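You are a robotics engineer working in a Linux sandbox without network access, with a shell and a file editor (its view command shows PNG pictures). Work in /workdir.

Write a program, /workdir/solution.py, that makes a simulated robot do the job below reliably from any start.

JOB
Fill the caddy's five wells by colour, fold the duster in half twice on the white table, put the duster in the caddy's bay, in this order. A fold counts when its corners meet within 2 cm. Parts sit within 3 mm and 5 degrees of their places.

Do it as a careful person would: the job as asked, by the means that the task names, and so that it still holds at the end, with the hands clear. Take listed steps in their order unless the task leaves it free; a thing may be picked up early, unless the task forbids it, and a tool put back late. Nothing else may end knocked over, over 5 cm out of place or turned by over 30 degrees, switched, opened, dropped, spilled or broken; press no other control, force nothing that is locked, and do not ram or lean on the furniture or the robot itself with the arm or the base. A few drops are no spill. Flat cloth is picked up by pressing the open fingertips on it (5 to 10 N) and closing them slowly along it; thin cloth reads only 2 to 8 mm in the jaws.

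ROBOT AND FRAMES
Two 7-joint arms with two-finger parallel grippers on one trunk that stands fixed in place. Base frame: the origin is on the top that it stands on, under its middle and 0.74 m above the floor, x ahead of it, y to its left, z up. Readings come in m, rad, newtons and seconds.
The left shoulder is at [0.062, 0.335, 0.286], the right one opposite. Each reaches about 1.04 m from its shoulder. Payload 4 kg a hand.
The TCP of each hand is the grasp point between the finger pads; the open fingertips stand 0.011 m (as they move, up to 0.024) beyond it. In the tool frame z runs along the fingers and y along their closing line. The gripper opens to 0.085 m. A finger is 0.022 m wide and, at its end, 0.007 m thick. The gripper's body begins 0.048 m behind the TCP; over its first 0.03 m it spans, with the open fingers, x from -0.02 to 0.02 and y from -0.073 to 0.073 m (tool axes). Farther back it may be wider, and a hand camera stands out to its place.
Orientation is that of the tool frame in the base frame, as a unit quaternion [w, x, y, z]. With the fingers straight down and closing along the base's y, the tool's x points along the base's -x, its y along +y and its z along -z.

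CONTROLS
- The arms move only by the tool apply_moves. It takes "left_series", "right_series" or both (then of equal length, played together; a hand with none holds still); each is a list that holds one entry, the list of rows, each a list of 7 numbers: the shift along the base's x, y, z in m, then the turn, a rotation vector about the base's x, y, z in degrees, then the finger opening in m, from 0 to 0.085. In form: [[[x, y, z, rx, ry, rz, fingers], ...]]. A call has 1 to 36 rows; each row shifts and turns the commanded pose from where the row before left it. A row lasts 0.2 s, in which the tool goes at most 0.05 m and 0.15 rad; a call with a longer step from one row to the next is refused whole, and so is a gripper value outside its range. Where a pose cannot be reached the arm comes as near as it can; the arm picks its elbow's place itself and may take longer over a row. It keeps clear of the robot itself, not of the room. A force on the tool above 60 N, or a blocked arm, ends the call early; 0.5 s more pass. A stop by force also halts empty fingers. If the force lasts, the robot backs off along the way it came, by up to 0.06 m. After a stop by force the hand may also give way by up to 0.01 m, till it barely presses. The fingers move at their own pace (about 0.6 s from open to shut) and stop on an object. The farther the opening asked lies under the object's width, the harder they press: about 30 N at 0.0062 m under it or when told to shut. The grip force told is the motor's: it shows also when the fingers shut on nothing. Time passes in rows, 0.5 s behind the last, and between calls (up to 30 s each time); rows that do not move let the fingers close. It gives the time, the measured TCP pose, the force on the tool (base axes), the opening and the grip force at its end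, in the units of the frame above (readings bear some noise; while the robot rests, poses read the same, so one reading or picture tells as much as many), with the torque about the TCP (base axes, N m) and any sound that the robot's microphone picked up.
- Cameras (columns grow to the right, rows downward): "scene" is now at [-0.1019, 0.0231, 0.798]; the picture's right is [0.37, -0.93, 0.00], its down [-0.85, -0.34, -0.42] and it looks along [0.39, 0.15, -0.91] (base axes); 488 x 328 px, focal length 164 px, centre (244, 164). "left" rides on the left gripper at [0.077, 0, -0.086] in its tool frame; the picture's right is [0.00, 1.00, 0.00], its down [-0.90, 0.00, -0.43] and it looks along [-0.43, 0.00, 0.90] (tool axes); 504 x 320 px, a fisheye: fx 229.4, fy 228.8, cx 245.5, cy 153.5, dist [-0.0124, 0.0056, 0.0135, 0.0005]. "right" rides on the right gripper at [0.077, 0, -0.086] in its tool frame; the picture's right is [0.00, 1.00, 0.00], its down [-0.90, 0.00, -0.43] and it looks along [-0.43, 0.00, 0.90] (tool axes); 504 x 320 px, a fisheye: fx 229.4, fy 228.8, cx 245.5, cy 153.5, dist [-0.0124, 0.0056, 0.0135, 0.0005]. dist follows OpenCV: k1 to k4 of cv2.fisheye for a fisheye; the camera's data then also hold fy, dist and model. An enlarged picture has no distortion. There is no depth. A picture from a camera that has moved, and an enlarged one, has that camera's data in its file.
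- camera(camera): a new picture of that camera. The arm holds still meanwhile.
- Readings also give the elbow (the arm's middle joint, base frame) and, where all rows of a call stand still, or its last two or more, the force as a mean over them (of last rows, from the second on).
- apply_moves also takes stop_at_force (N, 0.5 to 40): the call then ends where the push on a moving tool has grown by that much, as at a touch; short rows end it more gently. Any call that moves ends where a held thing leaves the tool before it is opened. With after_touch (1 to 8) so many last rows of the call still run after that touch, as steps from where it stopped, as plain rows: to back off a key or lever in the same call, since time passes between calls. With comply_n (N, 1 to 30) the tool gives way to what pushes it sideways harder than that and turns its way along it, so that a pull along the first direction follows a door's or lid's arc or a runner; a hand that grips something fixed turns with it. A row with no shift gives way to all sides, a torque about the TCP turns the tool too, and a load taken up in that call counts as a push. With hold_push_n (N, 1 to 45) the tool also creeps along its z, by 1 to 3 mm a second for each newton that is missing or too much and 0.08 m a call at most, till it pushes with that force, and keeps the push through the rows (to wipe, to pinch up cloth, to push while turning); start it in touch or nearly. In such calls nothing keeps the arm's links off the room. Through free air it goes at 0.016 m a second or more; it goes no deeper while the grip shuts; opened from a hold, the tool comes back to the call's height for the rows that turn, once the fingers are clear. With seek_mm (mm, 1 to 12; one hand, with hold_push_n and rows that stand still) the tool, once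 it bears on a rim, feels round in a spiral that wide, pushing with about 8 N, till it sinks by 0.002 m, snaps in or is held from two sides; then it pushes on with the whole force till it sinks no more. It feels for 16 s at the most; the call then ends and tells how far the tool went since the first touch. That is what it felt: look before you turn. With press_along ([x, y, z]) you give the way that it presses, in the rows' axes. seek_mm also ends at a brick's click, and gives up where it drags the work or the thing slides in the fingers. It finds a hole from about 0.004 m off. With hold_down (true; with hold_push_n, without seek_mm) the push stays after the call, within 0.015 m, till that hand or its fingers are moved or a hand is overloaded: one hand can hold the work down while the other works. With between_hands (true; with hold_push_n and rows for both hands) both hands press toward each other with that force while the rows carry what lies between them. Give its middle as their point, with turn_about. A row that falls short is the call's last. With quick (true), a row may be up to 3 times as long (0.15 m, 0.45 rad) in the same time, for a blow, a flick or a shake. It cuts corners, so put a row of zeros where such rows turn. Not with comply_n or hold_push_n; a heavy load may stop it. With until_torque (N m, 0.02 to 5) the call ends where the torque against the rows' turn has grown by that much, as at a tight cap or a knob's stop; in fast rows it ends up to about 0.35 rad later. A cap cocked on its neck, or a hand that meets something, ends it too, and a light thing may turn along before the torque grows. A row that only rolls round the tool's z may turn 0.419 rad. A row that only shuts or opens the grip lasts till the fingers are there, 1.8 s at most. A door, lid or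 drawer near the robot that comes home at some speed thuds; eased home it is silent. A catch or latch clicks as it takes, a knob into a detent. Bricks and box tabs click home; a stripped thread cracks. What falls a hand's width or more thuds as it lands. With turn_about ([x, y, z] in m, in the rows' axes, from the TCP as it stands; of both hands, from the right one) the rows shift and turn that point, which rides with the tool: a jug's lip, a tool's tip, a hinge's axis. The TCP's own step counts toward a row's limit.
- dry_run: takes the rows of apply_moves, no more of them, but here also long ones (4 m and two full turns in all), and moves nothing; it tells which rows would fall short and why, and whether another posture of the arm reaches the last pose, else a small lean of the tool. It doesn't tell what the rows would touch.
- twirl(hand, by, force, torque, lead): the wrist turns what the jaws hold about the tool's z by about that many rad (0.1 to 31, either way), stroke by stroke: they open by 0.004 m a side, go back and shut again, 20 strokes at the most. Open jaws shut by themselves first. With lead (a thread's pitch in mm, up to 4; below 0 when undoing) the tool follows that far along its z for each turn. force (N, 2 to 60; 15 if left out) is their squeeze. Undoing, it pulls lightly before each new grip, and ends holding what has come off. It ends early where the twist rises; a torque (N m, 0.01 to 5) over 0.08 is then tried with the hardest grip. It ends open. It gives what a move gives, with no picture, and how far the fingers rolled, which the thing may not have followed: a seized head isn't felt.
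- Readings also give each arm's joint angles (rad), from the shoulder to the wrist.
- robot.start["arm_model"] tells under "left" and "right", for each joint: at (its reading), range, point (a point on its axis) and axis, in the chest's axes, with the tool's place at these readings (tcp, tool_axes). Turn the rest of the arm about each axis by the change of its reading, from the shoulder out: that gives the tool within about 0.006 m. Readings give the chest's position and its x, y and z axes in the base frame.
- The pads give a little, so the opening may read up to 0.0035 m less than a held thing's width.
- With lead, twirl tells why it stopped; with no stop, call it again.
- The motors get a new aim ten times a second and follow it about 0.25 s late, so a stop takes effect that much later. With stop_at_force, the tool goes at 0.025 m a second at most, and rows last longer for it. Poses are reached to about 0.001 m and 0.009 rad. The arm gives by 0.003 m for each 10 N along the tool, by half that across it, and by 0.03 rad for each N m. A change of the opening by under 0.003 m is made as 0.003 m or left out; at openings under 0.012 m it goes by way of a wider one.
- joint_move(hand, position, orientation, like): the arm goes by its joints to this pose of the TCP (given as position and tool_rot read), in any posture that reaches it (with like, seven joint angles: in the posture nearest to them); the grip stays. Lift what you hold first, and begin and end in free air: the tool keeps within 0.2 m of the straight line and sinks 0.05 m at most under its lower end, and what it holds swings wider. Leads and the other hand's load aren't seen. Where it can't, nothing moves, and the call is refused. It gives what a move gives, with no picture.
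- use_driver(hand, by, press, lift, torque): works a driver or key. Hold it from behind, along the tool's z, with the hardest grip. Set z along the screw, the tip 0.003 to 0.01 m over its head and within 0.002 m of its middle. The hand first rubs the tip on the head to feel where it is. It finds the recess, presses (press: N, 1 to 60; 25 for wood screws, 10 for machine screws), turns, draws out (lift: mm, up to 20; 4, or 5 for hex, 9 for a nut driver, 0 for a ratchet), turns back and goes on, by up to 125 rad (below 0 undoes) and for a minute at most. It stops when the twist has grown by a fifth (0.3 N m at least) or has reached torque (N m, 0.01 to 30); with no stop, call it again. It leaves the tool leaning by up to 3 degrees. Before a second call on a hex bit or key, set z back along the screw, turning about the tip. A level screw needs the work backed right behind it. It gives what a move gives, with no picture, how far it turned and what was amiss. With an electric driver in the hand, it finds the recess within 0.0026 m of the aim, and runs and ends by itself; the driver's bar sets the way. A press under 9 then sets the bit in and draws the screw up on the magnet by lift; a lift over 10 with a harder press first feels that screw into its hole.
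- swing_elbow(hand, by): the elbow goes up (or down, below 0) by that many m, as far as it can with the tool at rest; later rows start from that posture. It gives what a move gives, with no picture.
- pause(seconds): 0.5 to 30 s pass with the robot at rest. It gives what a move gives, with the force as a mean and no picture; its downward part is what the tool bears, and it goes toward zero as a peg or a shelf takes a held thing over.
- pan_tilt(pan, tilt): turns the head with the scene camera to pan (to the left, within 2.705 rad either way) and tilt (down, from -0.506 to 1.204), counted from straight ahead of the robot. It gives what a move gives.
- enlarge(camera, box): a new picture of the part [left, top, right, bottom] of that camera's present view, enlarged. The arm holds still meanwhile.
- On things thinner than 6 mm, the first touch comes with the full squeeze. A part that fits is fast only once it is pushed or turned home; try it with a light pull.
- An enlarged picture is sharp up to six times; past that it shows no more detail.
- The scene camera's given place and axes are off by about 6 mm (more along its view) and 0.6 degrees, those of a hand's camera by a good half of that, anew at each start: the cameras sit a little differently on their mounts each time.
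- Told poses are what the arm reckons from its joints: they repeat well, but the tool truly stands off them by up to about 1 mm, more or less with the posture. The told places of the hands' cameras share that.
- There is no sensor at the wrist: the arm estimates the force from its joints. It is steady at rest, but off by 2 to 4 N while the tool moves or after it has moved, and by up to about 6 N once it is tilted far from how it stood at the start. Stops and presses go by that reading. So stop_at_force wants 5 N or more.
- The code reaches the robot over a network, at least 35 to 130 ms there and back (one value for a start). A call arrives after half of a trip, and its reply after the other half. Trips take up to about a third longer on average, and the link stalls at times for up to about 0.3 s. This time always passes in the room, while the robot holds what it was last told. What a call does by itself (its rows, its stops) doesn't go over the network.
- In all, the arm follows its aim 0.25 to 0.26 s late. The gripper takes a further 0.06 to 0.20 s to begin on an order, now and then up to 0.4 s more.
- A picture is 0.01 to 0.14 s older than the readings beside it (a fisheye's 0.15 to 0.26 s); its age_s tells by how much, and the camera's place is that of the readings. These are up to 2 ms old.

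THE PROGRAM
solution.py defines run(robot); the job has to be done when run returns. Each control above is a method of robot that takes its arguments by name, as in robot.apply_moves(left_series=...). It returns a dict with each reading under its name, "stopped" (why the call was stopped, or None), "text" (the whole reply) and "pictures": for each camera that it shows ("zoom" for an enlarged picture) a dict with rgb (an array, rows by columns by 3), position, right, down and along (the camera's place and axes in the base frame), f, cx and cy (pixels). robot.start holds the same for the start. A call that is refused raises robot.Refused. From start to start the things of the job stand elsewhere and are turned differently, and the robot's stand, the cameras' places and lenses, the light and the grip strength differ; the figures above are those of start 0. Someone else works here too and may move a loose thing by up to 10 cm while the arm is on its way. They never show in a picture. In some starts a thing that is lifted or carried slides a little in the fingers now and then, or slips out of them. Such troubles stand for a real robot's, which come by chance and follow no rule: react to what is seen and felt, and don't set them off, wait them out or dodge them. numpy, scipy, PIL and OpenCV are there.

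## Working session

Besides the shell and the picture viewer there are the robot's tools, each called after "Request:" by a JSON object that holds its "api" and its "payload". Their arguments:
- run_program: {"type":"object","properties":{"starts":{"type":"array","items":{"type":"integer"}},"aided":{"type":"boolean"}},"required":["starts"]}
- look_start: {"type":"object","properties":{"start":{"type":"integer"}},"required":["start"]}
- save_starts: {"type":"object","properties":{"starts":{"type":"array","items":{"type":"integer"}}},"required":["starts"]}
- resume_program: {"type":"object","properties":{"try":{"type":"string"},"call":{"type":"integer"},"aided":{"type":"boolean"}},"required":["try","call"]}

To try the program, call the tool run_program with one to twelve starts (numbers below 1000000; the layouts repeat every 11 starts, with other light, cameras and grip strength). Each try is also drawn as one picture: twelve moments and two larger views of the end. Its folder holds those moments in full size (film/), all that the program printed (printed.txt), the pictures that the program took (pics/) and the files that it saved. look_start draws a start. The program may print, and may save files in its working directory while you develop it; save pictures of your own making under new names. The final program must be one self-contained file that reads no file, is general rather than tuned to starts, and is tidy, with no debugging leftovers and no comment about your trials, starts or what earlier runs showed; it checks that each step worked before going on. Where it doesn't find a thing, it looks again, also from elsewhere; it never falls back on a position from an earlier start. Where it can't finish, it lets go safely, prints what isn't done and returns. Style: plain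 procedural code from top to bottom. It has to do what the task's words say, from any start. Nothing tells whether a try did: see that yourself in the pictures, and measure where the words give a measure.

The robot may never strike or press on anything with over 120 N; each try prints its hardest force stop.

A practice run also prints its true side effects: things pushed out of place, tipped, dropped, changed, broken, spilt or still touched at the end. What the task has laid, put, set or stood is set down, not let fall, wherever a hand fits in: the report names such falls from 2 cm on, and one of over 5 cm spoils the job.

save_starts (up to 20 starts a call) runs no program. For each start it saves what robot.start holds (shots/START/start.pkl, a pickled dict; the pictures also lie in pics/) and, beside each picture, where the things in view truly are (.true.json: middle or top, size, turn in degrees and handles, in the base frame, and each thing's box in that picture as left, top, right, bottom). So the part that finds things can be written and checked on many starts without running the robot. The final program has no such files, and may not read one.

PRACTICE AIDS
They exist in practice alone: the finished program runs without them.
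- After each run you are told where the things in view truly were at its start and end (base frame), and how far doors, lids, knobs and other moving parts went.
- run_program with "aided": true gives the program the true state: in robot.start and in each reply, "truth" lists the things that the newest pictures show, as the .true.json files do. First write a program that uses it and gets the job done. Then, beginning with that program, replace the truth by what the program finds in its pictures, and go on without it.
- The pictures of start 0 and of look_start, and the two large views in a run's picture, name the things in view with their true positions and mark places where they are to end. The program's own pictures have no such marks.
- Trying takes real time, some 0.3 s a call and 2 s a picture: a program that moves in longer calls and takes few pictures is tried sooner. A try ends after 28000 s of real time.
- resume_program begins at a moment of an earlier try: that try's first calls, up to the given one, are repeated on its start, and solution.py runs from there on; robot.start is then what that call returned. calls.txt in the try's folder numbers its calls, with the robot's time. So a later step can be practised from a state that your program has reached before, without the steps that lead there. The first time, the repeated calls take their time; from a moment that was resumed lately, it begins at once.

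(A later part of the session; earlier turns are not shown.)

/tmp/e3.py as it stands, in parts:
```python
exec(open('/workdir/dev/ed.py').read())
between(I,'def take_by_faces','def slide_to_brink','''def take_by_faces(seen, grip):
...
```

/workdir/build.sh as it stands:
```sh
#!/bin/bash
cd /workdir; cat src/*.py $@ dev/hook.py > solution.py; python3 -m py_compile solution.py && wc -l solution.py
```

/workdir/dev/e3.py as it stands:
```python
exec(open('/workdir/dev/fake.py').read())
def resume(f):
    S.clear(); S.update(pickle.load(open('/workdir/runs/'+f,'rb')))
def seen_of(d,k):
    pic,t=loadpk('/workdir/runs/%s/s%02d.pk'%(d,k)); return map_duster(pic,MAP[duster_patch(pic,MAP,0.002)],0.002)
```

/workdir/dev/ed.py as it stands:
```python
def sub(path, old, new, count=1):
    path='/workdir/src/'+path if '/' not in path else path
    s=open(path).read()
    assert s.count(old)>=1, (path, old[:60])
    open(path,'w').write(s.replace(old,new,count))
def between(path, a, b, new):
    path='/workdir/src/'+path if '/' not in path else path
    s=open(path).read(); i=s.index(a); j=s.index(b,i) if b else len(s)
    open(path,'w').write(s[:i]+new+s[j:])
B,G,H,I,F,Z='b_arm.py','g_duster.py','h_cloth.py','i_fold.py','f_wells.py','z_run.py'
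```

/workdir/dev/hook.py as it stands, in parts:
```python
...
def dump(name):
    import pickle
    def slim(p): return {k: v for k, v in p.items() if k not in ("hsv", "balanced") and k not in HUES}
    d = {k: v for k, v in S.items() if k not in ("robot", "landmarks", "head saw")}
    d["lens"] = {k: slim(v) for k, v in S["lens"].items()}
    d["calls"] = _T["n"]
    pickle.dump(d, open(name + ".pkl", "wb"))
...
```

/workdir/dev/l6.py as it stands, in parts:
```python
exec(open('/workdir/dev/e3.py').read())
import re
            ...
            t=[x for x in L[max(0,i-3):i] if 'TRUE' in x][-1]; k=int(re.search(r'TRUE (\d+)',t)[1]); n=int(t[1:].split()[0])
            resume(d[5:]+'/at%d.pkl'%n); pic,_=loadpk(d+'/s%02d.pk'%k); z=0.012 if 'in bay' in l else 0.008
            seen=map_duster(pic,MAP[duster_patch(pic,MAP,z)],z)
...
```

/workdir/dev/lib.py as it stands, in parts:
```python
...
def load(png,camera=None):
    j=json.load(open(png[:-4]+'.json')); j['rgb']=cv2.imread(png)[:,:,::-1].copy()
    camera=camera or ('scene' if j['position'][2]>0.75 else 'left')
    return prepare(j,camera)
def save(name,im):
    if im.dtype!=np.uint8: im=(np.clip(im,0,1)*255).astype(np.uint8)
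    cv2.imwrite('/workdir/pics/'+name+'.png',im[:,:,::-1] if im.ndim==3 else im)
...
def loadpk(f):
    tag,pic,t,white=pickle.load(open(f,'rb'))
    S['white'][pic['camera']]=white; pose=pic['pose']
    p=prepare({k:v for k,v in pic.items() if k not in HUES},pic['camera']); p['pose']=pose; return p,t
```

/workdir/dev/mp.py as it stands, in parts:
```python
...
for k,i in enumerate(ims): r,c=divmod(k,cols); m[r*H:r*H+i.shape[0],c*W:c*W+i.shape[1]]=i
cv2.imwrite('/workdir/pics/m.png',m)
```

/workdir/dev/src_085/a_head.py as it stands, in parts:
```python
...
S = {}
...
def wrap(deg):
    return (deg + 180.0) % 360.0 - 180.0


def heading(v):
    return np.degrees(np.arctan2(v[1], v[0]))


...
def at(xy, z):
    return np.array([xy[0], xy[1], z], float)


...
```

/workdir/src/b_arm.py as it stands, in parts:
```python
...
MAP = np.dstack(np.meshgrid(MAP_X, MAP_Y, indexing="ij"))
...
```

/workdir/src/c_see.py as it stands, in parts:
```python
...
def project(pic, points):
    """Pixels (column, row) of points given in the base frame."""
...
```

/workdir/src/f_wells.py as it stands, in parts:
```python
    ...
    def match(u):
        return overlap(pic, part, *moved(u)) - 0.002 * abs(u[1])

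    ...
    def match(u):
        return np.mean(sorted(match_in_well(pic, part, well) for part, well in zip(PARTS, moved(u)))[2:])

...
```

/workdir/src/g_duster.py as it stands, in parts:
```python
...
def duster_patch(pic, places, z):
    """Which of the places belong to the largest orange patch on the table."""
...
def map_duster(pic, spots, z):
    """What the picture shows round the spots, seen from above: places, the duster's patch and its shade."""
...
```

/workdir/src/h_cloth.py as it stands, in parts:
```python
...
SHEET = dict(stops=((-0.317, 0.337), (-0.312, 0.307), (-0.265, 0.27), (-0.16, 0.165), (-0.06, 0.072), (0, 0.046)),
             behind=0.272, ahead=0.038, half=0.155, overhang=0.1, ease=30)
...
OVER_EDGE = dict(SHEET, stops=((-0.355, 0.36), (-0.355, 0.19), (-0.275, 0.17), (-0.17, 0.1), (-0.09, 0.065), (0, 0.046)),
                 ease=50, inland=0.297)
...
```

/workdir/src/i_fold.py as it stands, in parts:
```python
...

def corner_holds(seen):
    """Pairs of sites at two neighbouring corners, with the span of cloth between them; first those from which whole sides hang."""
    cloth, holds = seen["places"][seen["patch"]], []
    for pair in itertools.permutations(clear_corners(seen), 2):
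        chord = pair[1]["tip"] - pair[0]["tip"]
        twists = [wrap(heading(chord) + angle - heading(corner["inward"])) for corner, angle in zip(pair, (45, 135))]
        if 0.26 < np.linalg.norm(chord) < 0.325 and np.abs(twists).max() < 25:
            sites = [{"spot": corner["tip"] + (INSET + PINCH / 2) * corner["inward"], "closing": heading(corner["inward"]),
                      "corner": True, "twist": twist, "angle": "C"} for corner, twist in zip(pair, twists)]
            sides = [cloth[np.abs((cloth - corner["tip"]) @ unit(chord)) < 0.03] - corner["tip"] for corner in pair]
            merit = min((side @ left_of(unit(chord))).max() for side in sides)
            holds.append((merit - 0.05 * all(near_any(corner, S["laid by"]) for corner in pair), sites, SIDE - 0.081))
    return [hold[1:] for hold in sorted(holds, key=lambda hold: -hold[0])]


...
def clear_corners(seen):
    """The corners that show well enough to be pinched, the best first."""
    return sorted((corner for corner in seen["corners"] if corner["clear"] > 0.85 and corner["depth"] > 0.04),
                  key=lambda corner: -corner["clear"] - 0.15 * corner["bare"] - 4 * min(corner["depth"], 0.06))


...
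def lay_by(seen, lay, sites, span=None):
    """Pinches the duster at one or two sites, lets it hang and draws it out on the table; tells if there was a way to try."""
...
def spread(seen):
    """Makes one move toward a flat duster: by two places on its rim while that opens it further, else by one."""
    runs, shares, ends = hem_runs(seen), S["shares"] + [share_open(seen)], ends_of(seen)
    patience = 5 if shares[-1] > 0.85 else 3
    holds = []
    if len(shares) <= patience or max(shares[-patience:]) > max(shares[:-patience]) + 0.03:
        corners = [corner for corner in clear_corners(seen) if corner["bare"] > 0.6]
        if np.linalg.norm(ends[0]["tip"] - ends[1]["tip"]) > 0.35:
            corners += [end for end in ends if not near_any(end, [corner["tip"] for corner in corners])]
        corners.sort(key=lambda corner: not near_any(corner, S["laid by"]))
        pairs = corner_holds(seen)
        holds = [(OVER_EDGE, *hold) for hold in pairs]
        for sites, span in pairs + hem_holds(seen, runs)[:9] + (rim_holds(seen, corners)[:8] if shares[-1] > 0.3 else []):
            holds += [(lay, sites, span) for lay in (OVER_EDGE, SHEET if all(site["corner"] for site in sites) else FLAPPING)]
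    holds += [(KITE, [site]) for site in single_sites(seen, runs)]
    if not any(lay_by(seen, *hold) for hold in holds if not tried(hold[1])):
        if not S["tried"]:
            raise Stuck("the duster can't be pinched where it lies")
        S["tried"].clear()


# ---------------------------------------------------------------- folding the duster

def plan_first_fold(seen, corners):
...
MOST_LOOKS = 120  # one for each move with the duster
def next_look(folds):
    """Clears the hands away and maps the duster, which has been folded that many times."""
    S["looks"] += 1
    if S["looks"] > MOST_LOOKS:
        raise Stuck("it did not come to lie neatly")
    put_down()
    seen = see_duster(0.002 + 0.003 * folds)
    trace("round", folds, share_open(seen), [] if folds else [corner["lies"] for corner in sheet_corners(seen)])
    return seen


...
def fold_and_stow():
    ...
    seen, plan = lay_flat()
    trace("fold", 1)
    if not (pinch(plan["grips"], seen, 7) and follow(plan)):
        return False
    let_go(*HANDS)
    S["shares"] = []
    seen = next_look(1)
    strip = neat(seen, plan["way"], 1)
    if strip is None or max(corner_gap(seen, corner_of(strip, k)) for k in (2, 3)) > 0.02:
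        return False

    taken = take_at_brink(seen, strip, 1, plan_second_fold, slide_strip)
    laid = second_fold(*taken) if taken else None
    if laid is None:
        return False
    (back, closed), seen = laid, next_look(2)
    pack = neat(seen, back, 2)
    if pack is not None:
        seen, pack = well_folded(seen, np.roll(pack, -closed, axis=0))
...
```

```bash
cd /workdir; cat > dev/w1.py <<'EOF'
import sys,re,glob,numpy as np
rows=[]
for d in sorted(glob.glob('runs/08[345]_start*')):
    cur=None
    for l in open(d+'/log.txt'):
        m=re.match(r'\[(\d+) (\d+)s\] (\S+) ?(.*)',l)
        if not m: continue
        n,t,tag,rest=m.groups()
        if tag=='TRUE' and ' seen ' in l: k=int(rest.split()[0]); c=np.array(eval(rest[rest.index('[['):rest.index(']]')+2]),float); dist=eval(rest[rest.index('dist')+5:])
        if tag=='round':
            p=rest.split(' ',2)
            cur=dict(d=d[5:],n=int(n),t=int(t),k=k,f=int(p[0]),share=float(p[1]),lies=''.join(w[0] for w in eval(p[2])),c=c,dist=dist,act=[],lack=None); rows.append(cur)
        elif cur is None: continue
        elif tag=='sites':
            s=eval(rest[:rest.index(')]')+2]); cur['act'].append('+'.join(('c' if x[3] else '')+str(x[2]) for x in s)+('O' if 'OVER' in rest else ''))
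        elif tag in('iron','uncurl','stretch'): cur['act'].append(tag)
        elif tag=='lack': cur['lack']=1000*float(rest.split()[0])
        elif tag=='STOP': cur['act'].append('STOP')
        elif tag=='fold': cur['act'].append('FOLD'+rest[0])
        elif tag=='gap': cur['act'].append('gap%.0f'%(1000*float(rest.split()[0])))
        elif tag=='neat': cur['act'].append('neat'+str((np.array(re.findall(r'[\d.]+',rest[rest.index('['):rest.index(']')]),float)*1000).round().astype(int).tolist()).replace(' ',''))
for a,b in zip(rows,rows[1:]+[None]): a['next']=b if b and b['d']==a['d'] else None; a['dt']=b['t']-a['t'] if a['next'] else 0
if __name__=='__main__':
    import collections
    T=collections.Counter(); N=collections.Counter()
    for r in rows:
        if r['d'] in('084_start56','085_start73','083_start41'): continue
        key=('f%d'%r['f'] if r['f'] else 'heap' if r['share']<0.85 else 'near '+('relay' if any('+' in a or a.startswith('c') or a=='None' for a in r['act']) else r['act'][0][:5] if r['act'] else '-'))
        T[key]+=r['dt']; N[key]+=1
    for k in T: print(k,N[k],T[k])
    print('fold 1 and on')
    for r in rows:
        if 'FOLD1' in r['act']:
            s='%s s%d z%s %s lack%.0f'%(r['d'],r['k'],r['c'][:,2].astype(int).tolist(),r['dist'],r['lack']); q=r['next']
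            while q and q['f']:
                if any(a.startswith(('gap','neat','FOLD')) for a in q['act']): s+=' | f%d %s %s'%(q['f'],q['dist'][:2] if q['f']==1 else q['dist'][-1],' '.join(q['act']))
                q=q['next']
            print(s.replace(', ',','), '-> respread' if q else '')
EOF
python3 dev/w1.py | cut -c1-330
```

```text
heap 365 19117
near relay 73 4179
near iron 50 1871
near uncur 14 436
near stret 158 3876
near FOLD1 36 1535
f1 75 2109
f2 67 1989
fold 1 and on
083_start40 s16 z[1,1,5,1] [305,309,310,311,433,441] lack6 | f1 [6,10] FOLD2 neat[166,158,165,159] | f2 12 FOLD3 neat[153,157,158,154] 
083_start43 s28 z[1,2,1,5] [306,308,311,312,437,439] lack4 
083_start44 s9 z[4,1,1,7] [309,310,310,312,438,439] lack2 | f1 [4,16] FOLD2 neat[161,159,156,160] | f2 24 FOLD3 neat[150,160,158,155] 
083_start45 s9 z[4,5,1,1] [310,311,312,313,439,442] lack4 | f1 [7,7] FOLD2 neat[161,162,156,156] | f2 16 FOLD3 neat[164,156,154,160] 
083_start47 s16 z[8,1,1,11] [306,307,309,313,436,438] lack5 | f1 [6,12] FOLD2 neat[168,158,160,157] | f2 23 FOLD3 neat[154,159,156,156] 
083_start48 s6 z[1,1,3,1] [309,310,310,310,435,441] lack4 | f1 [7,8] FOLD2 neat[167,158,175,158] -> respread
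083_start49 s13 z[6,2,3,2] [309,312,314,315,439,445] lack6 | f1 [9,14] FOLD2 neat[173,161,157,160] | f2 16 FOLD3 neat[155,157,157,158] 
083_start50 s17 z[9,1,5,1] [310,311,313,315,439,445] lack6 | f1 [6,6] FOLD2 
083_start52 s19 z[11,8,2,1] [310,310,311,313,439,441] lack4 | f1 [8,15] FOLD2 neat[161,156,155,162] | f2 29 FOLD3 neat[158,136,152,165] 
084_start55 s9 z[4,1,4,20] [303,307,311,311,429,441] lack2 | f1 [18,33] neat[321,139,326,133] -> respread
084_start55 s25 z[5,1,11,16] [305,305,307,309,430,437] lack5 | f1 [8,25] neat[316,154,315,152] | f1 [10,25] FOLD2 | f2 28 neat[170,158,161,155] gap12 | f2 32 FOLD3 neat[155,163,153,159] gap29 iron gap26 cNone -> respread
084_start58 s19 z[6,12,1,12] [307,308,310,310,430,444] lack4 | f1 [17,17] neat[312,157,318,154] | f1 [17,28] FOLD2 | f2 27 neat[174,156,149,153] gapinf -> respread
084_start59 s9 z[1,1,4,1] [311,313,314,315,441,445] lack1 | f1 [3,6] neat[313,156,314,158] | f1 [2,7] FOLD2 | f2 12 neat[163,157,161,157] gap16 iron gap12 | f2 21 FOLD3 neat[157,157,157,155] gap16 iron gap12 
084_start60 s19 z[1,1,1,1] [310,312,313,317,441,444] lack3 | f1 [2,7] neat[316,152,311,158] | f1 [2,8] FOLD2 | f2 13 neat[164,156,166,159] gap14 | f2 19 FOLD3 neat[146,146,157,158] gap18 iron gap15 
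084_start62 s11 z[10,5,1,1] [306,307,308,314,434,439] lack5 | f1 [4,6] neat[312,146,316,154] | f1 [4,6] FOLD2 | f2 11 neat[172,156,157,154] gap13 | f2 19 FOLD3 neat[158,156,158,155] gap15 iron gap88 ce -> respread
084_start63 s19 z[10,1,14,1] [308,309,311,312,437,439] lack5 | f1 [6,12] neat[316,160,314,155] | f1 [7,12] FOLD2 | f2 14 neat[158,159,160,158] gap22 iron gap14 | f2 17 FOLD3 neat[172,154,139,151] gap38 cNone -> respread
084_start64 s9 z[1,1,1,9] [308,310,311,312,436,441] lack4 | f1 [19,26] neat[319,156,331,158] -> respread
084_start64 s30 z[5,1,3,10] [304,308,310,310,429,442] lack8 | f1 [8,9] neat[315,156,318,158] | f1 [9,13] FOLD2 | f2 23 neat[175,152,159,158] -> respread
085_start71 s15 z[5,11,4,16] [302,307,310,313,431,441] lack6 | f1 [7,15] neat[310,151,314,149] gap12 gap4 | f1 [7,20] FOLD2 | f2 24 neat[158,155,164,158] gap21 iron gap12 | f2 25 FOLD3 neat[150,159,130,158] gap28 iron 0 -> respread
085_start71 s50 z[4,7,1,9] [308,309,312,313,438,440] lack4 | f1 [9,12] neat[311,156,310,154] gap9 gap8 | f1 [9,18] FOLD2 | f2 13 neat[160,156,160,158] gap14 | f2 18 FOLD3 neat[155,151,127,164] ce -> respread
085_start71 s79 z[7,10,1,14] [301,305,306,306,426,436] lack7 
085_start72 s13 z[1,4,1,1] [310,311,313,313,437,444] lack4 | f1 [5,9] neat[313,151,314,154] gap11 gap4 | f1 [6,10] FOLD2 | f2 18 neat[162,155,162,155] gap21 iron gap14 | f2 18 FOLD3 neat[149,154,163,153] gap24 iron neat[139,156,164,166] gap16 
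085_start74 s10 z[9,3,1,3] [309,310,310,315,439,441] lack6 | f1 [9,27] neat[311,160,316,162] gap7 gap24 | f1 [9,27] FOLD2 | f2 25 neat[175,160,160,147] -> respread
085_start74 s44 z[4,5,4,7] [310,313,314,315,440,445] lack4 | f1 [5,11] neat[316,157,312,158] gap9 gap6 | f1 [5,13] FOLD2 | f2 13 neat[159,157,153,155] gap14 | f2 19 FOLD3 neat[155,159,146,169] gap36 ce -> respread
085_start74 s84 z[1,5,1,6] [308,312,314,314,440,443] lack5 | f1 [4,11] neat[314,160,316,154] gap8 gap11 
085_start75 s9 z[1,1,1,1] [309,310,311,313,439,441] lack3 | f1 [5,5] neat[308,146,310,151] gap5 gap7 | f1 [5,7] FOLD2 | f2 13 neat[162,160,154,158] gap14 | f2 13 FOLD3 neat[166,158,159,141] gap31 iron STOP neat[164,161,161,135] gap26 ce -> respread
085_start75 s41 z[1,4,1,1] [312,313,314,317,442,446] lack4 | f1 [3,11] neat[312,156,314,151] gap5 gap13 | f1 [4,10] FOLD2 | f2 15 neat[167,160,156,154] gap16 | f2 14 FOLD3 ce -> respread
085_start75 s73 z[1,3,1,5] [307,309,312,315,437,443] lack6 | f1 [14,18] neat[310,150,323,155] gap20 gap17 | f1 [16,20] FOLD2 | f2 27 neat[170,166,158,148] gap24 iron gapinf -> respread
085_start77 s7 z[1,1,1,1] [307,307,307,308,429,440] lack8 | f1 [6,23] neat[308,150,313,150] gap5 gap7 | f1 [7,28] FOLD2 | f2 28 neat[155,158,152,155] gap30 iron gapinf -> respread
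085_start77 s33 z[1,1,1,1] [308,311,312,314,440,441] lack4 | f1 [1,1] neat[313,156,311,155] gap7 gap4 | f1 [1,2] FOLD2 | f2 32 neat[167,150,178,160] -> respread
085_start77 s59 z[4,1,1,1] [308,310,310,311,431,445] lack10 | f1 [9,14] neat[306,152,322,148] gap4 gap19 | f1 [9,14] FOLD2 | f2 16 neat[168,159,162,153] gap18 iron gapinf -> respread
085_start78 s12 z[4,1,1,11] [305,308,312,313,432,443] lack6 | f1 [9,20] neat[310,151,318,149] gap34 gap3 | f1 [9,23] FOLD2 | f2 26 neat[167,156,151,154] gap28 iron STOP gap23 -> respread
085_start78 s32 z[2,1,1,11] [310,310,313,314,439,443] lack3 | f1 [3,15] neat[312,150,312,153] gap4 gap13 | f1 [5,15] FOLD2 | f2 12 neat[163,160,155,158] gap8 | f2 12 FOLD3 neat[159,158,155,152] gap19 iron neat[152,160,155,157] gap13 
085_start79 s10 z[1,1,1,8] [309,310,314,314,439,443] lack4 | f1 [8,17] neat[324,159,312,152] gap5 gap7 | f1 [8,18] FOLD2 | f2 15 neat[152,156,151,159] gap20 iron gapinf -> respread
085_start80 s13 z[7,2,5,13] [306,308,310,310,432,441] lack5 | f1 [7,16] neat[310,151,311,157] gap4 gap10 | f1 [8,16] FOLD2 | f2 14 neat[164,161,163,160] gap11 | f2 17 FOLD3 neat[154,160,133,158] gap24 iron neat[155,161,140,158] gap20 ce -> respread
085_start85 s10 z[2,5,1,2] [311,311,311,313,437,444] lack5 | f1 [4,11] neat[313,158,315,155] gap12 gap7 | f1 [4,11] FOLD2 | f2 8 neat[161,158,154,158] gap10 | f2 13 FOLD3 neat[137,158,160,161] gapinf iron neat[148,157,161,158] gap7 
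```

```bash
cd /workdir; cat > dev/w2.py <<'EOF'
exec(open('dev/w1.py').read().split("if __name__")[0])
import collections
rows=[r for r in rows if r['d'] not in('084_start56','085_start73','083_start41')]
G=collections.defaultdict(list)
def kind(a):
    o='O' if a.endswith('O') else ''; a=a.rstrip('O'); p=a.split('+')
    if len(p)==1: return a
    if 'cC' in p: return 'CC'+o
    if 'r' in p: return 'rim'+o
    return 'hem%d'%sum(x.startswith('c') for x in p)+o
for r in rows:
    acts=[a for a in r['act'] if '+' in a or a in('ce','cNone','None','c0','0')]
    if r['f']==0 and acts and r['next']:
        G[kind(acts[0]),'near' if r['share']>0.85 else 'mid' if r['share']>0.55 else 'low'].append(r)
for k in sorted(G):
    g=G[k]; nx=np.array([r['next']['share'] for r in g]); st=np.array(['STOP' in r['act'] for r in g])
    nk=collections.Counter(next((kind(a) for a in r['next']['act'] if '+' in a or a in('ce','cNone','None','c0','0')),'touch') for r in g)
    print('%-6s %-4s n%3d stop%2d  from %.2f to %.2f  >.85: %.2f dt %d'%(*k,len(g),st.sum(),np.mean([r['share'] for r in g]),nx.mean(),(nx>0.85).mean(),np.mean([r['dt'] for r in g])),dict(nk.most_common(6)))
EOF
python3 dev/w2.py; python3 dev/seq2.py 084 55 64 | cut -c1-120 | sed -n '8,22p;38,52p'
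```

```text
CC     low  n  7 stop 0  from 0.45 to 0.67  >.85: 0.29 dt 73 {'CC': 1, 'rimO': 1, 'hem1O': 1, 'ce': 1, 'touch': 1, 'hem1': 1}
CC     mid  n 16 stop 3  from 0.71 to 0.92  >.85: 0.88 dt 70 {'touch': 6, 'CCO': 5, 'hem2': 1, 'hem2O': 1, 'CC': 1, 'rimO': 1}
CC     near n 13 stop 1  from 0.96 to 0.90  >.85: 0.85 dt 61 {'touch': 6, 'rim': 2, 'CC': 2, 'CCO': 1, 'hem2': 1, 'hem2O': 1}
CCO    low  n  2 stop 0  from 0.44 to 0.60  >.85: 0.00 dt 54 {'hem1': 1, 'hem0': 1}
CCO    mid  n 16 stop 1  from 0.71 to 0.94  >.85: 0.88 dt 51 {'touch': 10, 'CCO': 3, 'CC': 2, 'hem2O': 1}
CCO    near n 35 stop 4  from 0.97 to 0.94  >.85: 0.91 dt 59 {'touch': 22, 'CCO': 5, 'hem1O': 2, 'hem2': 1, 'hem2O': 1, 'CC': 1}
None   low  n  1 stop 0  from 0.25 to 0.42  >.85: 0.00 dt 50 {'rim': 1}
cNone  low  n 41 stop 3  from 0.33 to 0.41  >.85: 0.00 dt 46 {'ce': 11, 'rim': 11, 'rimO': 6, 'cNone': 4, 'CCO': 2, 'hem1': 2}
cNone  mid  n  4 stop 0  from 0.70 to 0.54  >.85: 0.00 dt 47 {'rim': 2, 'rimO': 2}
cNone  near n  1 stop 0  from 0.99 to 0.50  >.85: 0.00 dt 42 {'rimO': 1}
ce     low  n 88 stop 2  from 0.32 to 0.42  >.85: 0.00 dt 44 {'ce': 31, 'rim': 18, 'rimO': 15, 'cNone': 8, 'hem1O': 5, 'hem1': 5}
ce     mid  n  3 stop 0  from 0.69 to 0.40  >.85: 0.00 dt 46 {'rim': 1, 'None': 1, 'cNone': 1}
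hem0   mid  n  1 stop 0  from 0.61 to 0.75  >.85: 0.00 dt 51 {'rimO': 1}
hem0O  low  n  3 stop 0  from 0.40 to 0.45  >.85: 0.00 dt 47 {'rimO': 1, 'CC': 1, 'cNone': 1}
hem0O  mid  n  2 stop 0  from 0.71 to 0.92  >.85: 1.00 dt 52 {'touch': 2}
hem1   low  n 16 stop 1  from 0.46 to 0.67  >.85: 0.12 dt 61 {'CC': 4, 'hem1O': 3, 'rimO': 2, 'hem1': 2, 'CCO': 1, 'cNone': 1}
hem1   mid  n 13 stop 2  from 0.70 to 0.67  >.85: 0.08 dt 61 {'hem1O': 3, 'hem1': 3, 'cNone': 2, 'rimO': 1, 'CC': 1, 'ce': 1}
hem1   near n  9 stop 1  from 0.91 to 0.81  >.85: 0.56 dt 63 {'hem1': 1, 'CCO': 1, 'hem2O': 1, 'rim': 1, 'ce': 1, 'CC': 1}
hem1O  low  n 11 stop 3  from 0.47 to 0.64  >.85: 0.09 dt 58 {'CCO': 3, 'hem1O': 2, 'CC': 2, 'rim': 1, 'hem1': 1, 'hem2O': 1}
hem1O  mid  n 23 stop 2  from 0.68 to 0.81  >.85: 0.39 dt 58 {'CCO': 7, 'touch': 4, 'hem1O': 4, 'cNone': 3, 'ce': 1, 'CC': 1}
hem1O  near n  5 stop 1  from 0.93 to 0.82  >.85: 0.80 dt 57 {'CC': 3, 'touch': 1, 'ce': 1}
hem2   mid  n  3 stop 0  from 0.76 to 0.91  >.85: 1.00 dt 67 {'CCO': 2, 'hem1': 1}
hem2   near n  2 stop 0  from 0.98 to 0.98  >.85: 1.00 dt 71 {'touch': 2}
hem2O  low  n  2 stop 0  from 0.45 to 0.97  >.85: 1.00 dt 64 {'touch': 2}
hem2O  mid  n  7 stop 2  from 0.73 to 0.80  >.85: 0.43 dt 44 {'touch': 3, 'rim': 1, 'CCO': 1, 'hem2O': 1, 'rimO': 1}
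hem2O  near n  5 stop 1  from 0.90 to 0.92  >.85: 1.00 dt 40 {'hem1': 2, 'hem2O': 1, 'CCO': 1, 'hem1O': 1}
rim    low  n 46 stop 1  from 0.43 to 0.53  >.85: 0.00 dt 62 {'hem1O': 10, 'ce': 8, 'rim': 6, 'CC': 5, 'cNone': 5, 'rimO': 4}
rim    mid  n  7 stop 0  from 0.67 to 0.72  >.85: 0.14 dt 63 {'hem1': 4, 'hem1O': 2, 'ce': 1}
rimO   low  n 35 stop 4  from 0.44 to 0.49  >.85: 0.00 dt 56 {'cNone': 6, 'hem1': 6, 'rimO': 4, 'ce': 4, 'CC': 4, 'rim': 3}
rimO   mid  n  8 stop 2  from 0.68 to 0.66  >.85: 0.12 dt 54 {'hem1': 4, 'cNone': 1, 'ce': 1, 'rimO': 1, 'hem1O': 1}
rimO   near n  1 stop 0  from 0.87 to 0.96  >.85: 1.00 dt 60 {'CC': 1}
 649 s7  f0 1.02 ffff  z5,1,4,19         lack11 stretch2
 679 s8  f0 1.03 ffff  z5,1,4,19         lack9 stretch2
 707 s9  f0 1.03 ffff  z4,1,4,20         lack2 FOLD1 p4.8/6.8
 758 s10 f1 0.49       z8,1,1,21        
 785 s11 f1 0.49       z8,1,-11,20      
 788 s12 f0 0.49       z8,1,-11,20       cr+r 0.15 p2.9/5.9
 856 s13 f0 0.35       z1,6,1,3          ce None p2.9
 898 s14 f0 0.29       z1,5,1,7          c45+0 0.118 p4.4/0.0 p7.3
 976 s15 f0 0.37       z1,1,1,1          cNone None p2.0
1025 s16 f0 0.52       z2,2,1,13         r+cr 0.15 p7.3/2.4
1087 s17 f0 0.51       z7,1,1,3          ce None p2.4
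1131 s18 f0 0.38       z6,1,1,1          ce None p3.3
1176 s19 f0 0.49       z3,7,1,12         cr+r 0.15 p2.4/2.0
1241 s20 f0 0.67       z5,4,1,22         0+c0 O 0.176 p2.9/3.5
1296 s21 f0 0.93 frfr  z5,1,11,19        lack35 iron2 STOP3 iron2
 449 s5  f0 0.71       z1,1,14,9         cC+cC 0.228 p2.4/2.7
 516 s6  f0 1.01 fffr  z1,1,2,9          lack10 iron1 iron1 STOP3
 566 s7  f0 1.01 fffr  z1,1,2,9          lack15 iron1 iron1
 605 s8  f0 1.01 ffff  z1,1,1,9          lack10 stretch2
 633 s9  f0 1.01 ffff  z1,1,1,9          lack4 FOLD1 p5.7/2.4
 681 s10 f1 0.52       z2,11,7,13       
 684 s11 f0 0.53       z2,11,7,13        cr+r O 0.15 p3.3/3.3
 745 s12 f0 0.42       z6,10,1,7         cNone None p2.4
 790 s13 f0 0.43       z1,1,9,1          r+cr 0.15 p1.5/3.9
 853 s14 f0 0.38       z3,10,11,28       cNone None p2.4
 898 s15 f0 0.35       z1,1,7,8          cr+r 0.15 p2.7/4.8
 963 s16 f0 0.33       z1,4,4,11         ce None p3.6
1008 s17 f0 0.43       z1,8,7,7          ce None p3.9
1054 s18 f0 0.43       z1,7,7,1          45+0 O 0.152 p3.3/2.4
1102 s19 f0 0.41       z1,7,12,11        cNone None p2.7
```

```bash
cd /workdir; cat > dev/w3.py <<'EOF'
exec(open('dev/w1.py').read().split("if __name__")[0]); R=rows
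exec(open('/workdir/dev/e3.py').read())
from PIL import Image
tiles=[]
for r in R:
    if 'FOLD1' in r['act'] and r['next'] and r['next']['dist'][1]>=15 and r['d']>'084':
        q=r['next']; resume(q['d']+'/at%d.pkl'%q['n']); S.setdefault('filled',set()); pic,t=loadpk('runs/%s/s%02d.pk'%(q['d'],q['k'])); seen=map_duster(pic,MAP[duster_patch(pic,MAP,0.005)],0.005)
        im=pic['rgb'].copy()
        for c in seen['corners']:
            if c['clear']>0.6:
                p=project(pic,at(c['tip'],0.005)); cv2.circle(im,tuple(np.ravel(p).astype(int).tolist()),4,(0,0,255),1); cv2.putText(im,'%.2f %d'%(c['clear'],c['depth']*1000),tuple((np.ravel(p)+[-30,-8]).astype(int).tolist()),0,0.4,(0,0,160),1)
        for c in q['c']:
            p=project(pic,c/1000); cv2.circle(im,tuple(np.ravel(p).astype(int).tolist()),2,(0,160,0),-1)
        cv2.putText(im,'%s %s'%(q['d'],q['dist'][:2]),(5,14),0,0.5,(0,0,0),1); tiles.append(im)
        print(q['d'],q['k'],q['dist'][:2],len(corner_holds(seen)))
while len(tiles)%3: tiles.append(tiles[0]*0)
Image.fromarray(np.vstack([np.hstack(tiles[i:i+3]) for i in range(0,len(tiles),3)])).save('pics/m.png')
EOF
python3 dev/w3.py
```

```text
084_start55 10 [18, 33] 0
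084_start55 26 [8, 25] 0
084_start58 20 [17, 17] 1
084_start64 10 [19, 26] 0
085_start71 20 [7, 15] 1
085_start74 15 [9, 27] 1
085_start75 78 [14, 18] 1
085_start77 12 [6, 23] 1
085_start78 17 [9, 20] 1
085_start78 37 [3, 15] 1
085_start79 15 [8, 17] 1
085_start80 18 [7, 16] 1
```

View /workdir/pics/m.png

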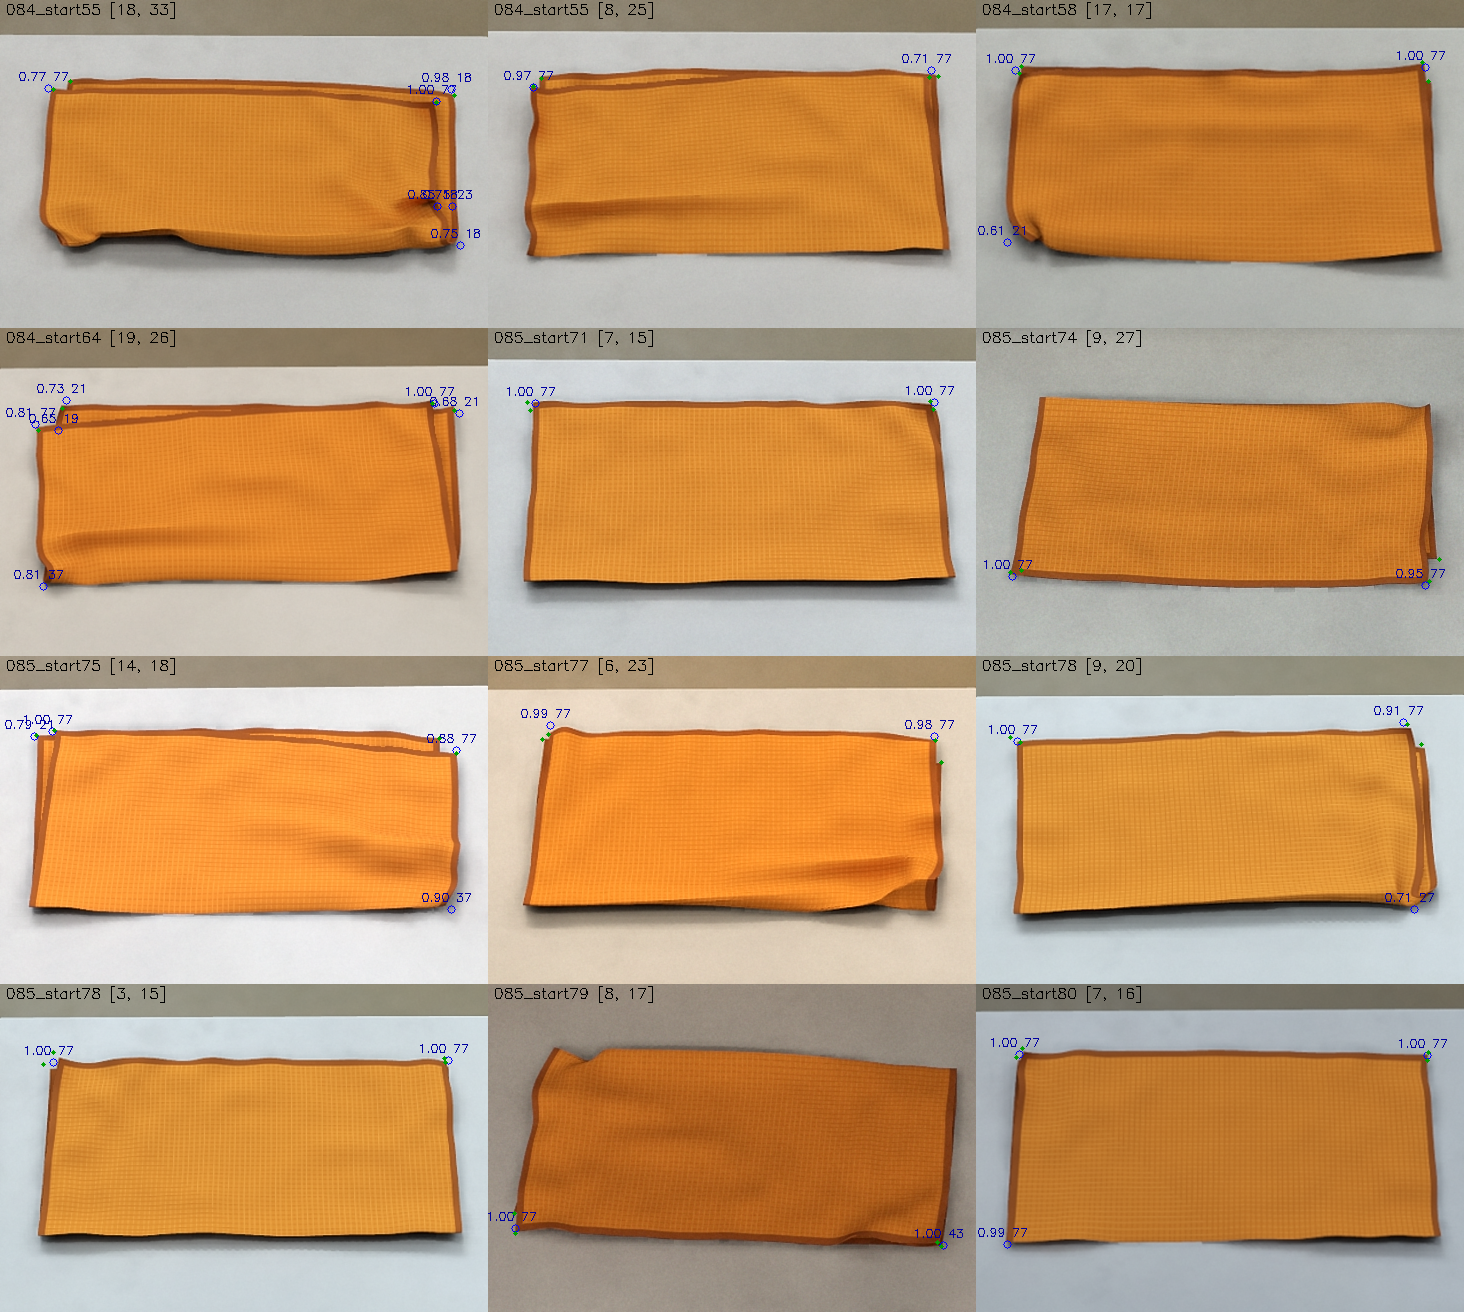

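```bash
cd /workdir; cat > dev/w4.py <<'EOF'
import os; os.environ['OMP_NUM_THREADS']='1'
exec(open('dev/w1.py').read().split("if __name__")[0]); R=rows
exec(open('/workdir/dev/e3.py').read())
cv2.setNumThreads(1)
out=[]
for r in [r for r in R if r['f']==0 and r['d']>'084' and r['d'] not in('084_start56','085_start73') and r['share']>0.4 and not r['lack'] is not None][int(sys.argv[1])::2]:
    resume(r['d']+'/at%d.pkl'%r['n']); S.setdefault('filled',set()); pic,t=loadpk('runs/%s/s%02d.pk'%(r['d'],r['k'])); seen=map_duster(pic,MAP[duster_patch(pic,MAP,0.002)],0.002)
    out.append(({k:v for k,v in r.items() if k!='next'},seen['corners']))
pickle.dump(out,open('/tmp/w4_%s.pkl'%sys.argv[1],'wb'))
EOF
time (python3 dev/w4.py 0 & python3 dev/w4.py 1; wait)
cat > dev/w5.py <<'EOF'
exec(open('/workdir/dev/e3.py').read())
D=sum((pickle.load(open('/tmp/w4_%d.pkl'%k,'rb')) for k in (0,1)),[]); print(len(D))
def pairs(cs,ok,lo=0.26,tw=25):
    for a,b in itertools.permutations([c for c in cs if ok(c)],2):
        ch=b['tip']-a['tip']; t=[wrap(heading(ch)+an-heading(c['inward'])) for c,an in zip((a,b),(45,135))]
        if lo<np.linalg.norm(ch)<0.325 and np.abs(t).max()<tw: yield a,b
base=lambda c:c['clear']>0.85 and c['depth']>0.04
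def true_pair(r,a,b):
    d=[np.linalg.norm(r['c'][:,:2]/1000-c['tip'],axis=1) for c in(a,b)]
    return max(x.min() for x in d)<0.018 and (np.argmin(d[0])-np.argmin(d[1]))%2==1
for name,ok,lo,tw in (('base',base,.26,25),('c.65d.06',lambda c:base(c) or c['clear']>0.65 and c['depth']>0.06,.26,25),('c.65d.04',lambda c:c['clear']>0.65 and c['depth']>0.04,.26,25),('c.5d.04',lambda c:c['clear']>0.5 and c['depth']>0.04,.26,25),('c.65d.03',lambda c:c['clear']>0.65 and c['depth']>0.03,.26,25),
   ('c.65d.04 lo.2',lambda c:c['clear']>0.65 and c['depth']>0.04,.2,25),('c.65d.04 tw40',lambda c:c['clear']>0.65 and c['depth']>0.04,.26,40),('base lo.2 tw40',base,.2,40),('base lo.16 tw60',base,.16,60)):
    n=[(r,[true_pair(r,*p) for p in pairs(cs,ok,lo,tw)]) for r,cs in D if name=='base' or not list(pairs(cs,base))]
    n=[(r,x) for r,x in n if x]; print(name,len(n),'all true',sum(all(x) for r,x in n),[(r['d'][-2:],r['k'],r['share'],r['act'][:1],all(x)) for r,x in n][:14] if name!='base' else sum(any('cC' in a for a in r['act']) for r,x in n))
EOF
python3 dev/w5.py | cut -c1-700
```

```text
220
base 65 all true 62 57
c.65d.06 20 all true 9 [('63', 48, 0.8475, ['c45+c45'], False), ('64', 11, 0.528, ['cr+rO'], True), ('68', 22, 0.6555, ['cNone'], False), ('74', 72, 0.4687, ['c45+c45O'], False), ('76', 14, 0.9356, ['0+c45O'], False), ('77', 27, 0.8216, ['0+0O'], True), ('79', 32, 0.8207, ['0+c45'], False), ('57', 3, 0.4891, ['cr+rO'], True), ('57', 6, 0.809, ['c45+0O'], False), ('57', 12, 0.6787, ['r+crO'], True), ('58', 3, 0.6505, ['0+c45O'], True), ('58', 7, 0.7108, ['cNone'], False), ('63', 9, 0.4195, ['cr+rO'], False), ('64', 12, 0.4177, ['cNone'], False)]
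c.65d.04 24 all true 9 [('55', 20, 0.6686, ['0+c0O'], False), ('63', 48, 0.8475, ['c45+c45'], False), ('64', 11, 0.528, ['cr+rO'], True), ('68', 22, 0.6555, ['cNone'], False), ('74', 72, 0.4687, ['c45+c45O'], False), ('76', 14, 0.9356, ['0+c45O'], False), ('77', 27, 0.8216, ['0+0O'], True), ('79', 32, 0.8207, ['0+c45'], False), ('57', 3, 0.4891, ['cr+rO'], True), ('57', 6, 0.809, ['c45+0O'], False), ('57', 12, 0.6787, ['r+crO'], True), ('58', 3, 0.6505, ['0+c45O'], True), ('58', 7, 0.7108, ['cNone'], False), ('63', 9, 0.4195, ['cr+rO'], False)]
c.5d.04 38 all true 10 [('55', 20, 0.6686, ['0+c0O'], False), ('58', 6, 0.6069, ['c45+0O'], False), ('63', 48, 0.8475, ['c45+c45'], False), ('64', 11, 0.528, ['cr+rO'], True), ('68', 22, 0.6555, ['cNone'], False), ('70', 10, 0.7582, ['0+c45O'], False), ('70', 12, 0.9622, ['c45+0O'], False), ('71', 43, 0.5814, ['c45+0O'], True), ('74', 72, 0.4687, ['c45+c45O'], False), ('76', 14, 0.9356, ['0+c45O'], False), ('76', 29, 0.4477, ['cr+rO'], False), ('77', 27, 0.8216, ['0+0O'], False), ('79', 32, 0.8207, ['0+c45'], False), ('57', 3, 0.4891, ['cr+rO'], True)]
c.65d.03 32 all true 12 [('55', 20, 0.6686, ['0+c0O'], False), ('60', 3, 0.4651, ['0+c45'], False), ('63', 10, 0.8222, ['c45+c45O'], False), ('63', 48, 0.8475, ['c45+c45'], False), ('64', 11, 0.528, ['cr+rO'], True), ('68', 20, 0.6556, ['r+cr'], False), ('68', 22, 0.6555, ['cNone'], False), ('74', 72, 0.4687, ['c45+c45O'], False), ('76', 14, 0.9356, ['0+c45O'], False), ('76', 22, 0.7695, ['0+c45'], True), ('77', 27, 0.8216, ['0+0O'], True), ('79', 32, 0.8207, ['0+c45'], False), ('85', 4, 0.6763, ['c45+0O'], True), ('57', 3, 0.4891, ['cr+rO'], True)]
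c.65d.04 lo.2 41 all true 14 [('55', 20, 0.6686, ['0+c0O'], False), ('58', 6, 0.6069, ['c45+0O'], False), ('63', 4, 0.4327, ['r+cr'], True), ('63', 48, 0.8475, ['c45+c45'], False), ('64', 11, 0.528, ['cr+rO'], True), ('68', 22, 0.6555, ['cNone'], False), ('74', 72, 0.4687, ['c45+c45O'], False), ('75', 89, 0.5363, ['c45+c45O'], False), ('76', 14, 0.9356, ['0+c45O'], False), ('76', 31, 0.8093, ['c45+0'], False), ('77', 27, 0.8216, ['0+0O'], True), ('79', 32, 0.8207, ['0+c45'], False), ('85', 4, 0.6763, ['c45+0O'], False), ('57', 3, 0.4891, ['cr+rO'], True)]
c.65d.04 tw40 36 all true 10 [('55', 20, 0.6686, ['0+c0O'], False), ('58', 6, 0.6069, ['c45+0O'], False), ('63', 48, 0.8475, ['c45+c45'], False), ('64', 11, 0.528, ['cr+rO'], True), ('64', 20, 0.4345, ['r+crO'], False), ('68', 22, 0.6555, ['cNone'], False), ('74', 72, 0.4687, ['c45+c45O'], False), ('76', 14, 0.9356, ['0+c45O'], False), ('77', 27, 0.8216, ['0+0O'], True), ('79', 32, 0.8207, ['0+c45'], False), ('79', 38, 0.9371, ['0+c45'], False), ('57', 3, 0.4891, ['cr+rO'], True), ('57', 6, 0.809, ['c45+0O'], False), ('57', 12, 0.6787, ['r+crO'], False)]
base lo.2 tw40 14 all true 9 [('63', 4, 0.4327, ['r+cr'], True), ('63', 48, 0.8475, ['c45+c45'], False), ('74', 72, 0.4687, ['c45+c45O'], True), ('57', 6, 0.809, ['c45+0O'], True), ('57', 16, 0.4787, ['cr+r'], False), ('62', 5, 0.759, ['c45+c45O'], True), ('62', 39, 0.4078, ['r+cr'], True), ('63', 2, 0.4928, ['r+crO'], True), ('70', 5, 0.6349, ['c45+0O'], False), ('74', 2, 0.514, ['45+c45O'], True), ('77', 48, 0.46, ['cr+r'], False), ('79', 37, 0.6938, ['c45+c45'], True), ('80', 3, 0.5923, ['c45+0O'], True), ('80', 51, 0.484, ['cr+r'], False)]
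base lo.16 tw60 21 all true 12 [('58', 8, 0.523, ['r+cr'], True), ('58', 31, 0.4497, ['c45+0O'], False), ('63', 4, 0.4327, ['r+cr'], True), ('63', 48, 0.8475, ['c45+c45'], False), ('71', 76, 0.4259, ['c0+c45O'], True), ('74', 72, 0.4687, ['c45+c45O'], True), ('57', 3, 0.4891, ['cr+rO'], True), ('57', 6, 0.809, ['c45+0O'], True), ('57', 16, 0.4787, ['cr+r'], False), ('62', 3, 0.5271, ['0+c20O'], False), ('62', 5, 0.759, ['c45+c45O'], True), ('62', 39, 0.4078, ['r+cr'], True), ('63', 2, 0.4928, ['r+crO'], True), ('64', 12, 0.4177, ['cNone'], False)]
real	1m27.838s
user	2m43.176s
sys	0m8.300s
```

```bash
cd /workdir; cat > /tmp/e.py <<'EOF'
exec(open('/workdir/dev/ed.py').read())
sub(I, '''def corner_holds(seen):
    """Pairs of sites at two neighbouring corners, with the span of cloth between them; first those from which whole sides hang."""''',
'''def corner_holds(seen, corners):
    """Pairs of sites at neighbours among the corners, with the span of cloth between them; first those from which whole sides hang."""''')
sub(I, "itertools.permutations(clear_corners(seen), 2)", "itertools.permutations(corners, 2)")
sub(I, "pairs = corner_holds(seen)", "pairs = corner_holds(seen, clear_corners(seen))")
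sub(I, '''# ---------------------------------------------------------------- folding the duster
''', '''def reopen(seen):
    """Lifts the badly doubled duster by the corners of its top layer, so that it falls open, and lays it out."""
    corners = [corner for corner in seen["corners"] if corner["clear"] > 0.6 and corner["depth"] > 0.04]
    for hold, lay in itertools.product(corner_holds(seen, corners), (OVER_EDGE, SHEET)):
        if lay_by(seen, lay, *hold):
            break


# ---------------------------------------------------------------- folding the duster
''')
sub(I, '''for k in (2, 3)) > 0.02:
        return False
''', '''for k in (2, 3)) > 0.016:
        reopen(seen)
        return False
''')
sub(I, 'if S["looks"] > MOST_LOOKS:', 'if S["looks"] > MOST_LOOKS and not folds:')
EOF
python3 /tmp/e.py; ./build.sh; cat > dev/w6.py <<'EOF'
exec(open('dev/w1.py').read().split("if __name__")[0]); R=rows
exec(open('/workdir/dev/e3.py').read())
def pinch(*a,**k): return False
for r in R:
    if 'FOLD1' in r['act'] and r['next'] and r['next']['dist'][1]>=17 and r['d']>'084':
        q=r['next']; resume(q['d']+'/at%d.pkl'%q['n']); S.setdefault('filled',set()); pic,t=loadpk('runs/%s/s%02d.pk'%(q['d'],q['k'])); seen=map_duster(pic,MAP[duster_patch(pic,MAP,0.005)],0.005)
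        if S['wall'] and len(S['edges'])<3: S['edges']=[S['edges'][0],(np.array([-0.09,-0.18]),0),S['edges'][0]]
        S['tried']=[]; print(q['d'],q['k'],q['dist'][:2],S['edge']); t0=time.time(); reopen(seen); print('   ->',len(S['tried']),round(time.time()-t0,1))
EOF
python3 dev/w6.py 2>&1 | cut -c1-220
```

```text
3031 solution.py
084_start55 10 [18, 33] 0.44250000000000034
    no plan 1 15
    no plan 16 240
    plan 0.15724944168467556 -72.63446831672519 [ 0.26 -0.97] [ 0.264 -0.023] {'left': array([-47.013,   0.   ,   0.   ]), 'right': array([42.987,  0.   ,  0.   ])}
    sites [([0.351, -0.127], 135, 'C', True, -2), ([0.362, 0.139], -135, 'C', True, -2)] 0.22799999999999998 0 (0,) 
   -> 1 8.1
084_start55 26 [8, 25] 0.44250000000000034
    no plan 1 15
    no plan 16 240
    plan 0.33703208332493784 71.57423902793965 [0.26 0.97] [0.264 0.023] {'left': array([-42.083,   0.   ,   0.   ]), 'right': array([47.917,  0.   ,  0.   ])}
    sites [([0.377, -0.13], 135, 'C', True, 3), ([0.361, 0.137], -135, 'C', True, 3)] 0.22799999999999998 0 (0,) 
   -> 1 9.0
084_start58 20 [17, 17] 0.44250000000000034
    no plan 1 15
    no plan 16 240
    plan 0.15802898626240397 -75.21356554602112 [ 0.26 -0.97] [ 0.264 -0.023] {'left': array([-44.818,   0.   ,   0.   ]), 'right': array([45.182,  0.   ,  0.   ])}
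    sites [([0.376, -0.134], 135, 'C', True, 0), ([0.375, 0.134], -135, 'C', True, 0)] 0.22799999999999998 0 (0,) 
   -> 1 8.5
084_start64 10 [19, 26] 0.4925000000000004
    no plan 1 17
    no plan 16 272
    plan 0.13416612545514026 -78.81012540187959 [ 0.26 -0.97] [ 0.312 -0.053] {'left': array([-41.75,   0.  ,   0.  ]), 'right': array([48.25,  0.  ,  0.  ])}
    sites [([0.429, -0.116], 135, 'C', True, 3), ([0.411, 0.154], -135, 'C', True, 3)] 0.22799999999999998 0 (0,) 
   -> 1 9.9
085_start74 15 [9, 27] 0.6050000000000004
    no plan 4 24
    no plan 36 216
    plan 0.06513025357229059 91.23003664346408 [ 0. -1.] [ 0.39  -0.117] {'left': array([43.25,  0.  ,  0.  ]), 'right': array([-46.75,   0.  ,   0.  ])}
    sites [([0.372, 0.258], -45, 'C', True, -2), ([0.366, -0.007], 35, 'C', True, 8)] 0.22799999999999998 0 (0,) 
   -> 1 5.3
085_start75 78 [14, 18] 0.4900000000000003
    no plan 1 17
    no plan 16 272
    plan 0.09443728218483802 -70.70465290905278 [ 0.26 -0.97] [ 0.312 -0.113] {'left': array([-48.657,   0.   ,   0.   ]), 'right': array([41.343,  0.   ,  0.   ])}
    sites [([0.402, -0.141], 135, 'C', True, -4), ([0.422, 0.125], -135, 'C', True, -4)] 0.22799999999999998 0 (0,) 
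   -> 1 9.9
085_start77 12 [6, 23] 0.4400000000000003
    no plan 2 30
    no plan 20 300
    plan 0.15658499747371538 -73.10088689418365 [ 0.26 -0.97] [ 0.264 -0.023] {'left': array([-47.331,   0.   ,   0.   ]), 'right': array([42.669,  0.   ,  0.   ])}
    sites [([0.366, -0.137], 135, 'C', True, -2), ([0.375, 0.125], -145, 'C', True, 8)] 0.22799999999999998 0 (0,) 
   -> 1 11.1
085_start78 17 [9, 20] 0.4925000000000004
    no plan 2 34
    no plan 20 340
    plan 0.13367711253435005 -77.16593114450815 [ 0.26 -0.97] [ 0.312 -0.053] {'left': array([-41.866,   0.   ,   0.   ]), 'right': array([48.134,  0.   ,  0.   ])}
    sites [([0.424, -0.126], 155, 'C', True, -17), ([0.414, 0.142], -135, 'C', True, 3)] 0.22799999999999998 0 (0,) 
   -> 1 12.5
085_start79 15 [8, 17] 0.6075000000000004
    no plan 4 28
    plan 0.3421006036139506 92.82679545533608 [ 0. -1.] [0.298 0.154] {'left': array([42.598,  0.   ,  0.   ]), 'right': array([-27.402,   0.   ,   0.   ])}
    sites [([0.372, 0.264], -45, 'C', True, -2), ([0.359, 0.001], 45, 'C', True, -2)] 0.22799999999999998 20 (0,) OVER
   -> 1 4.3
```

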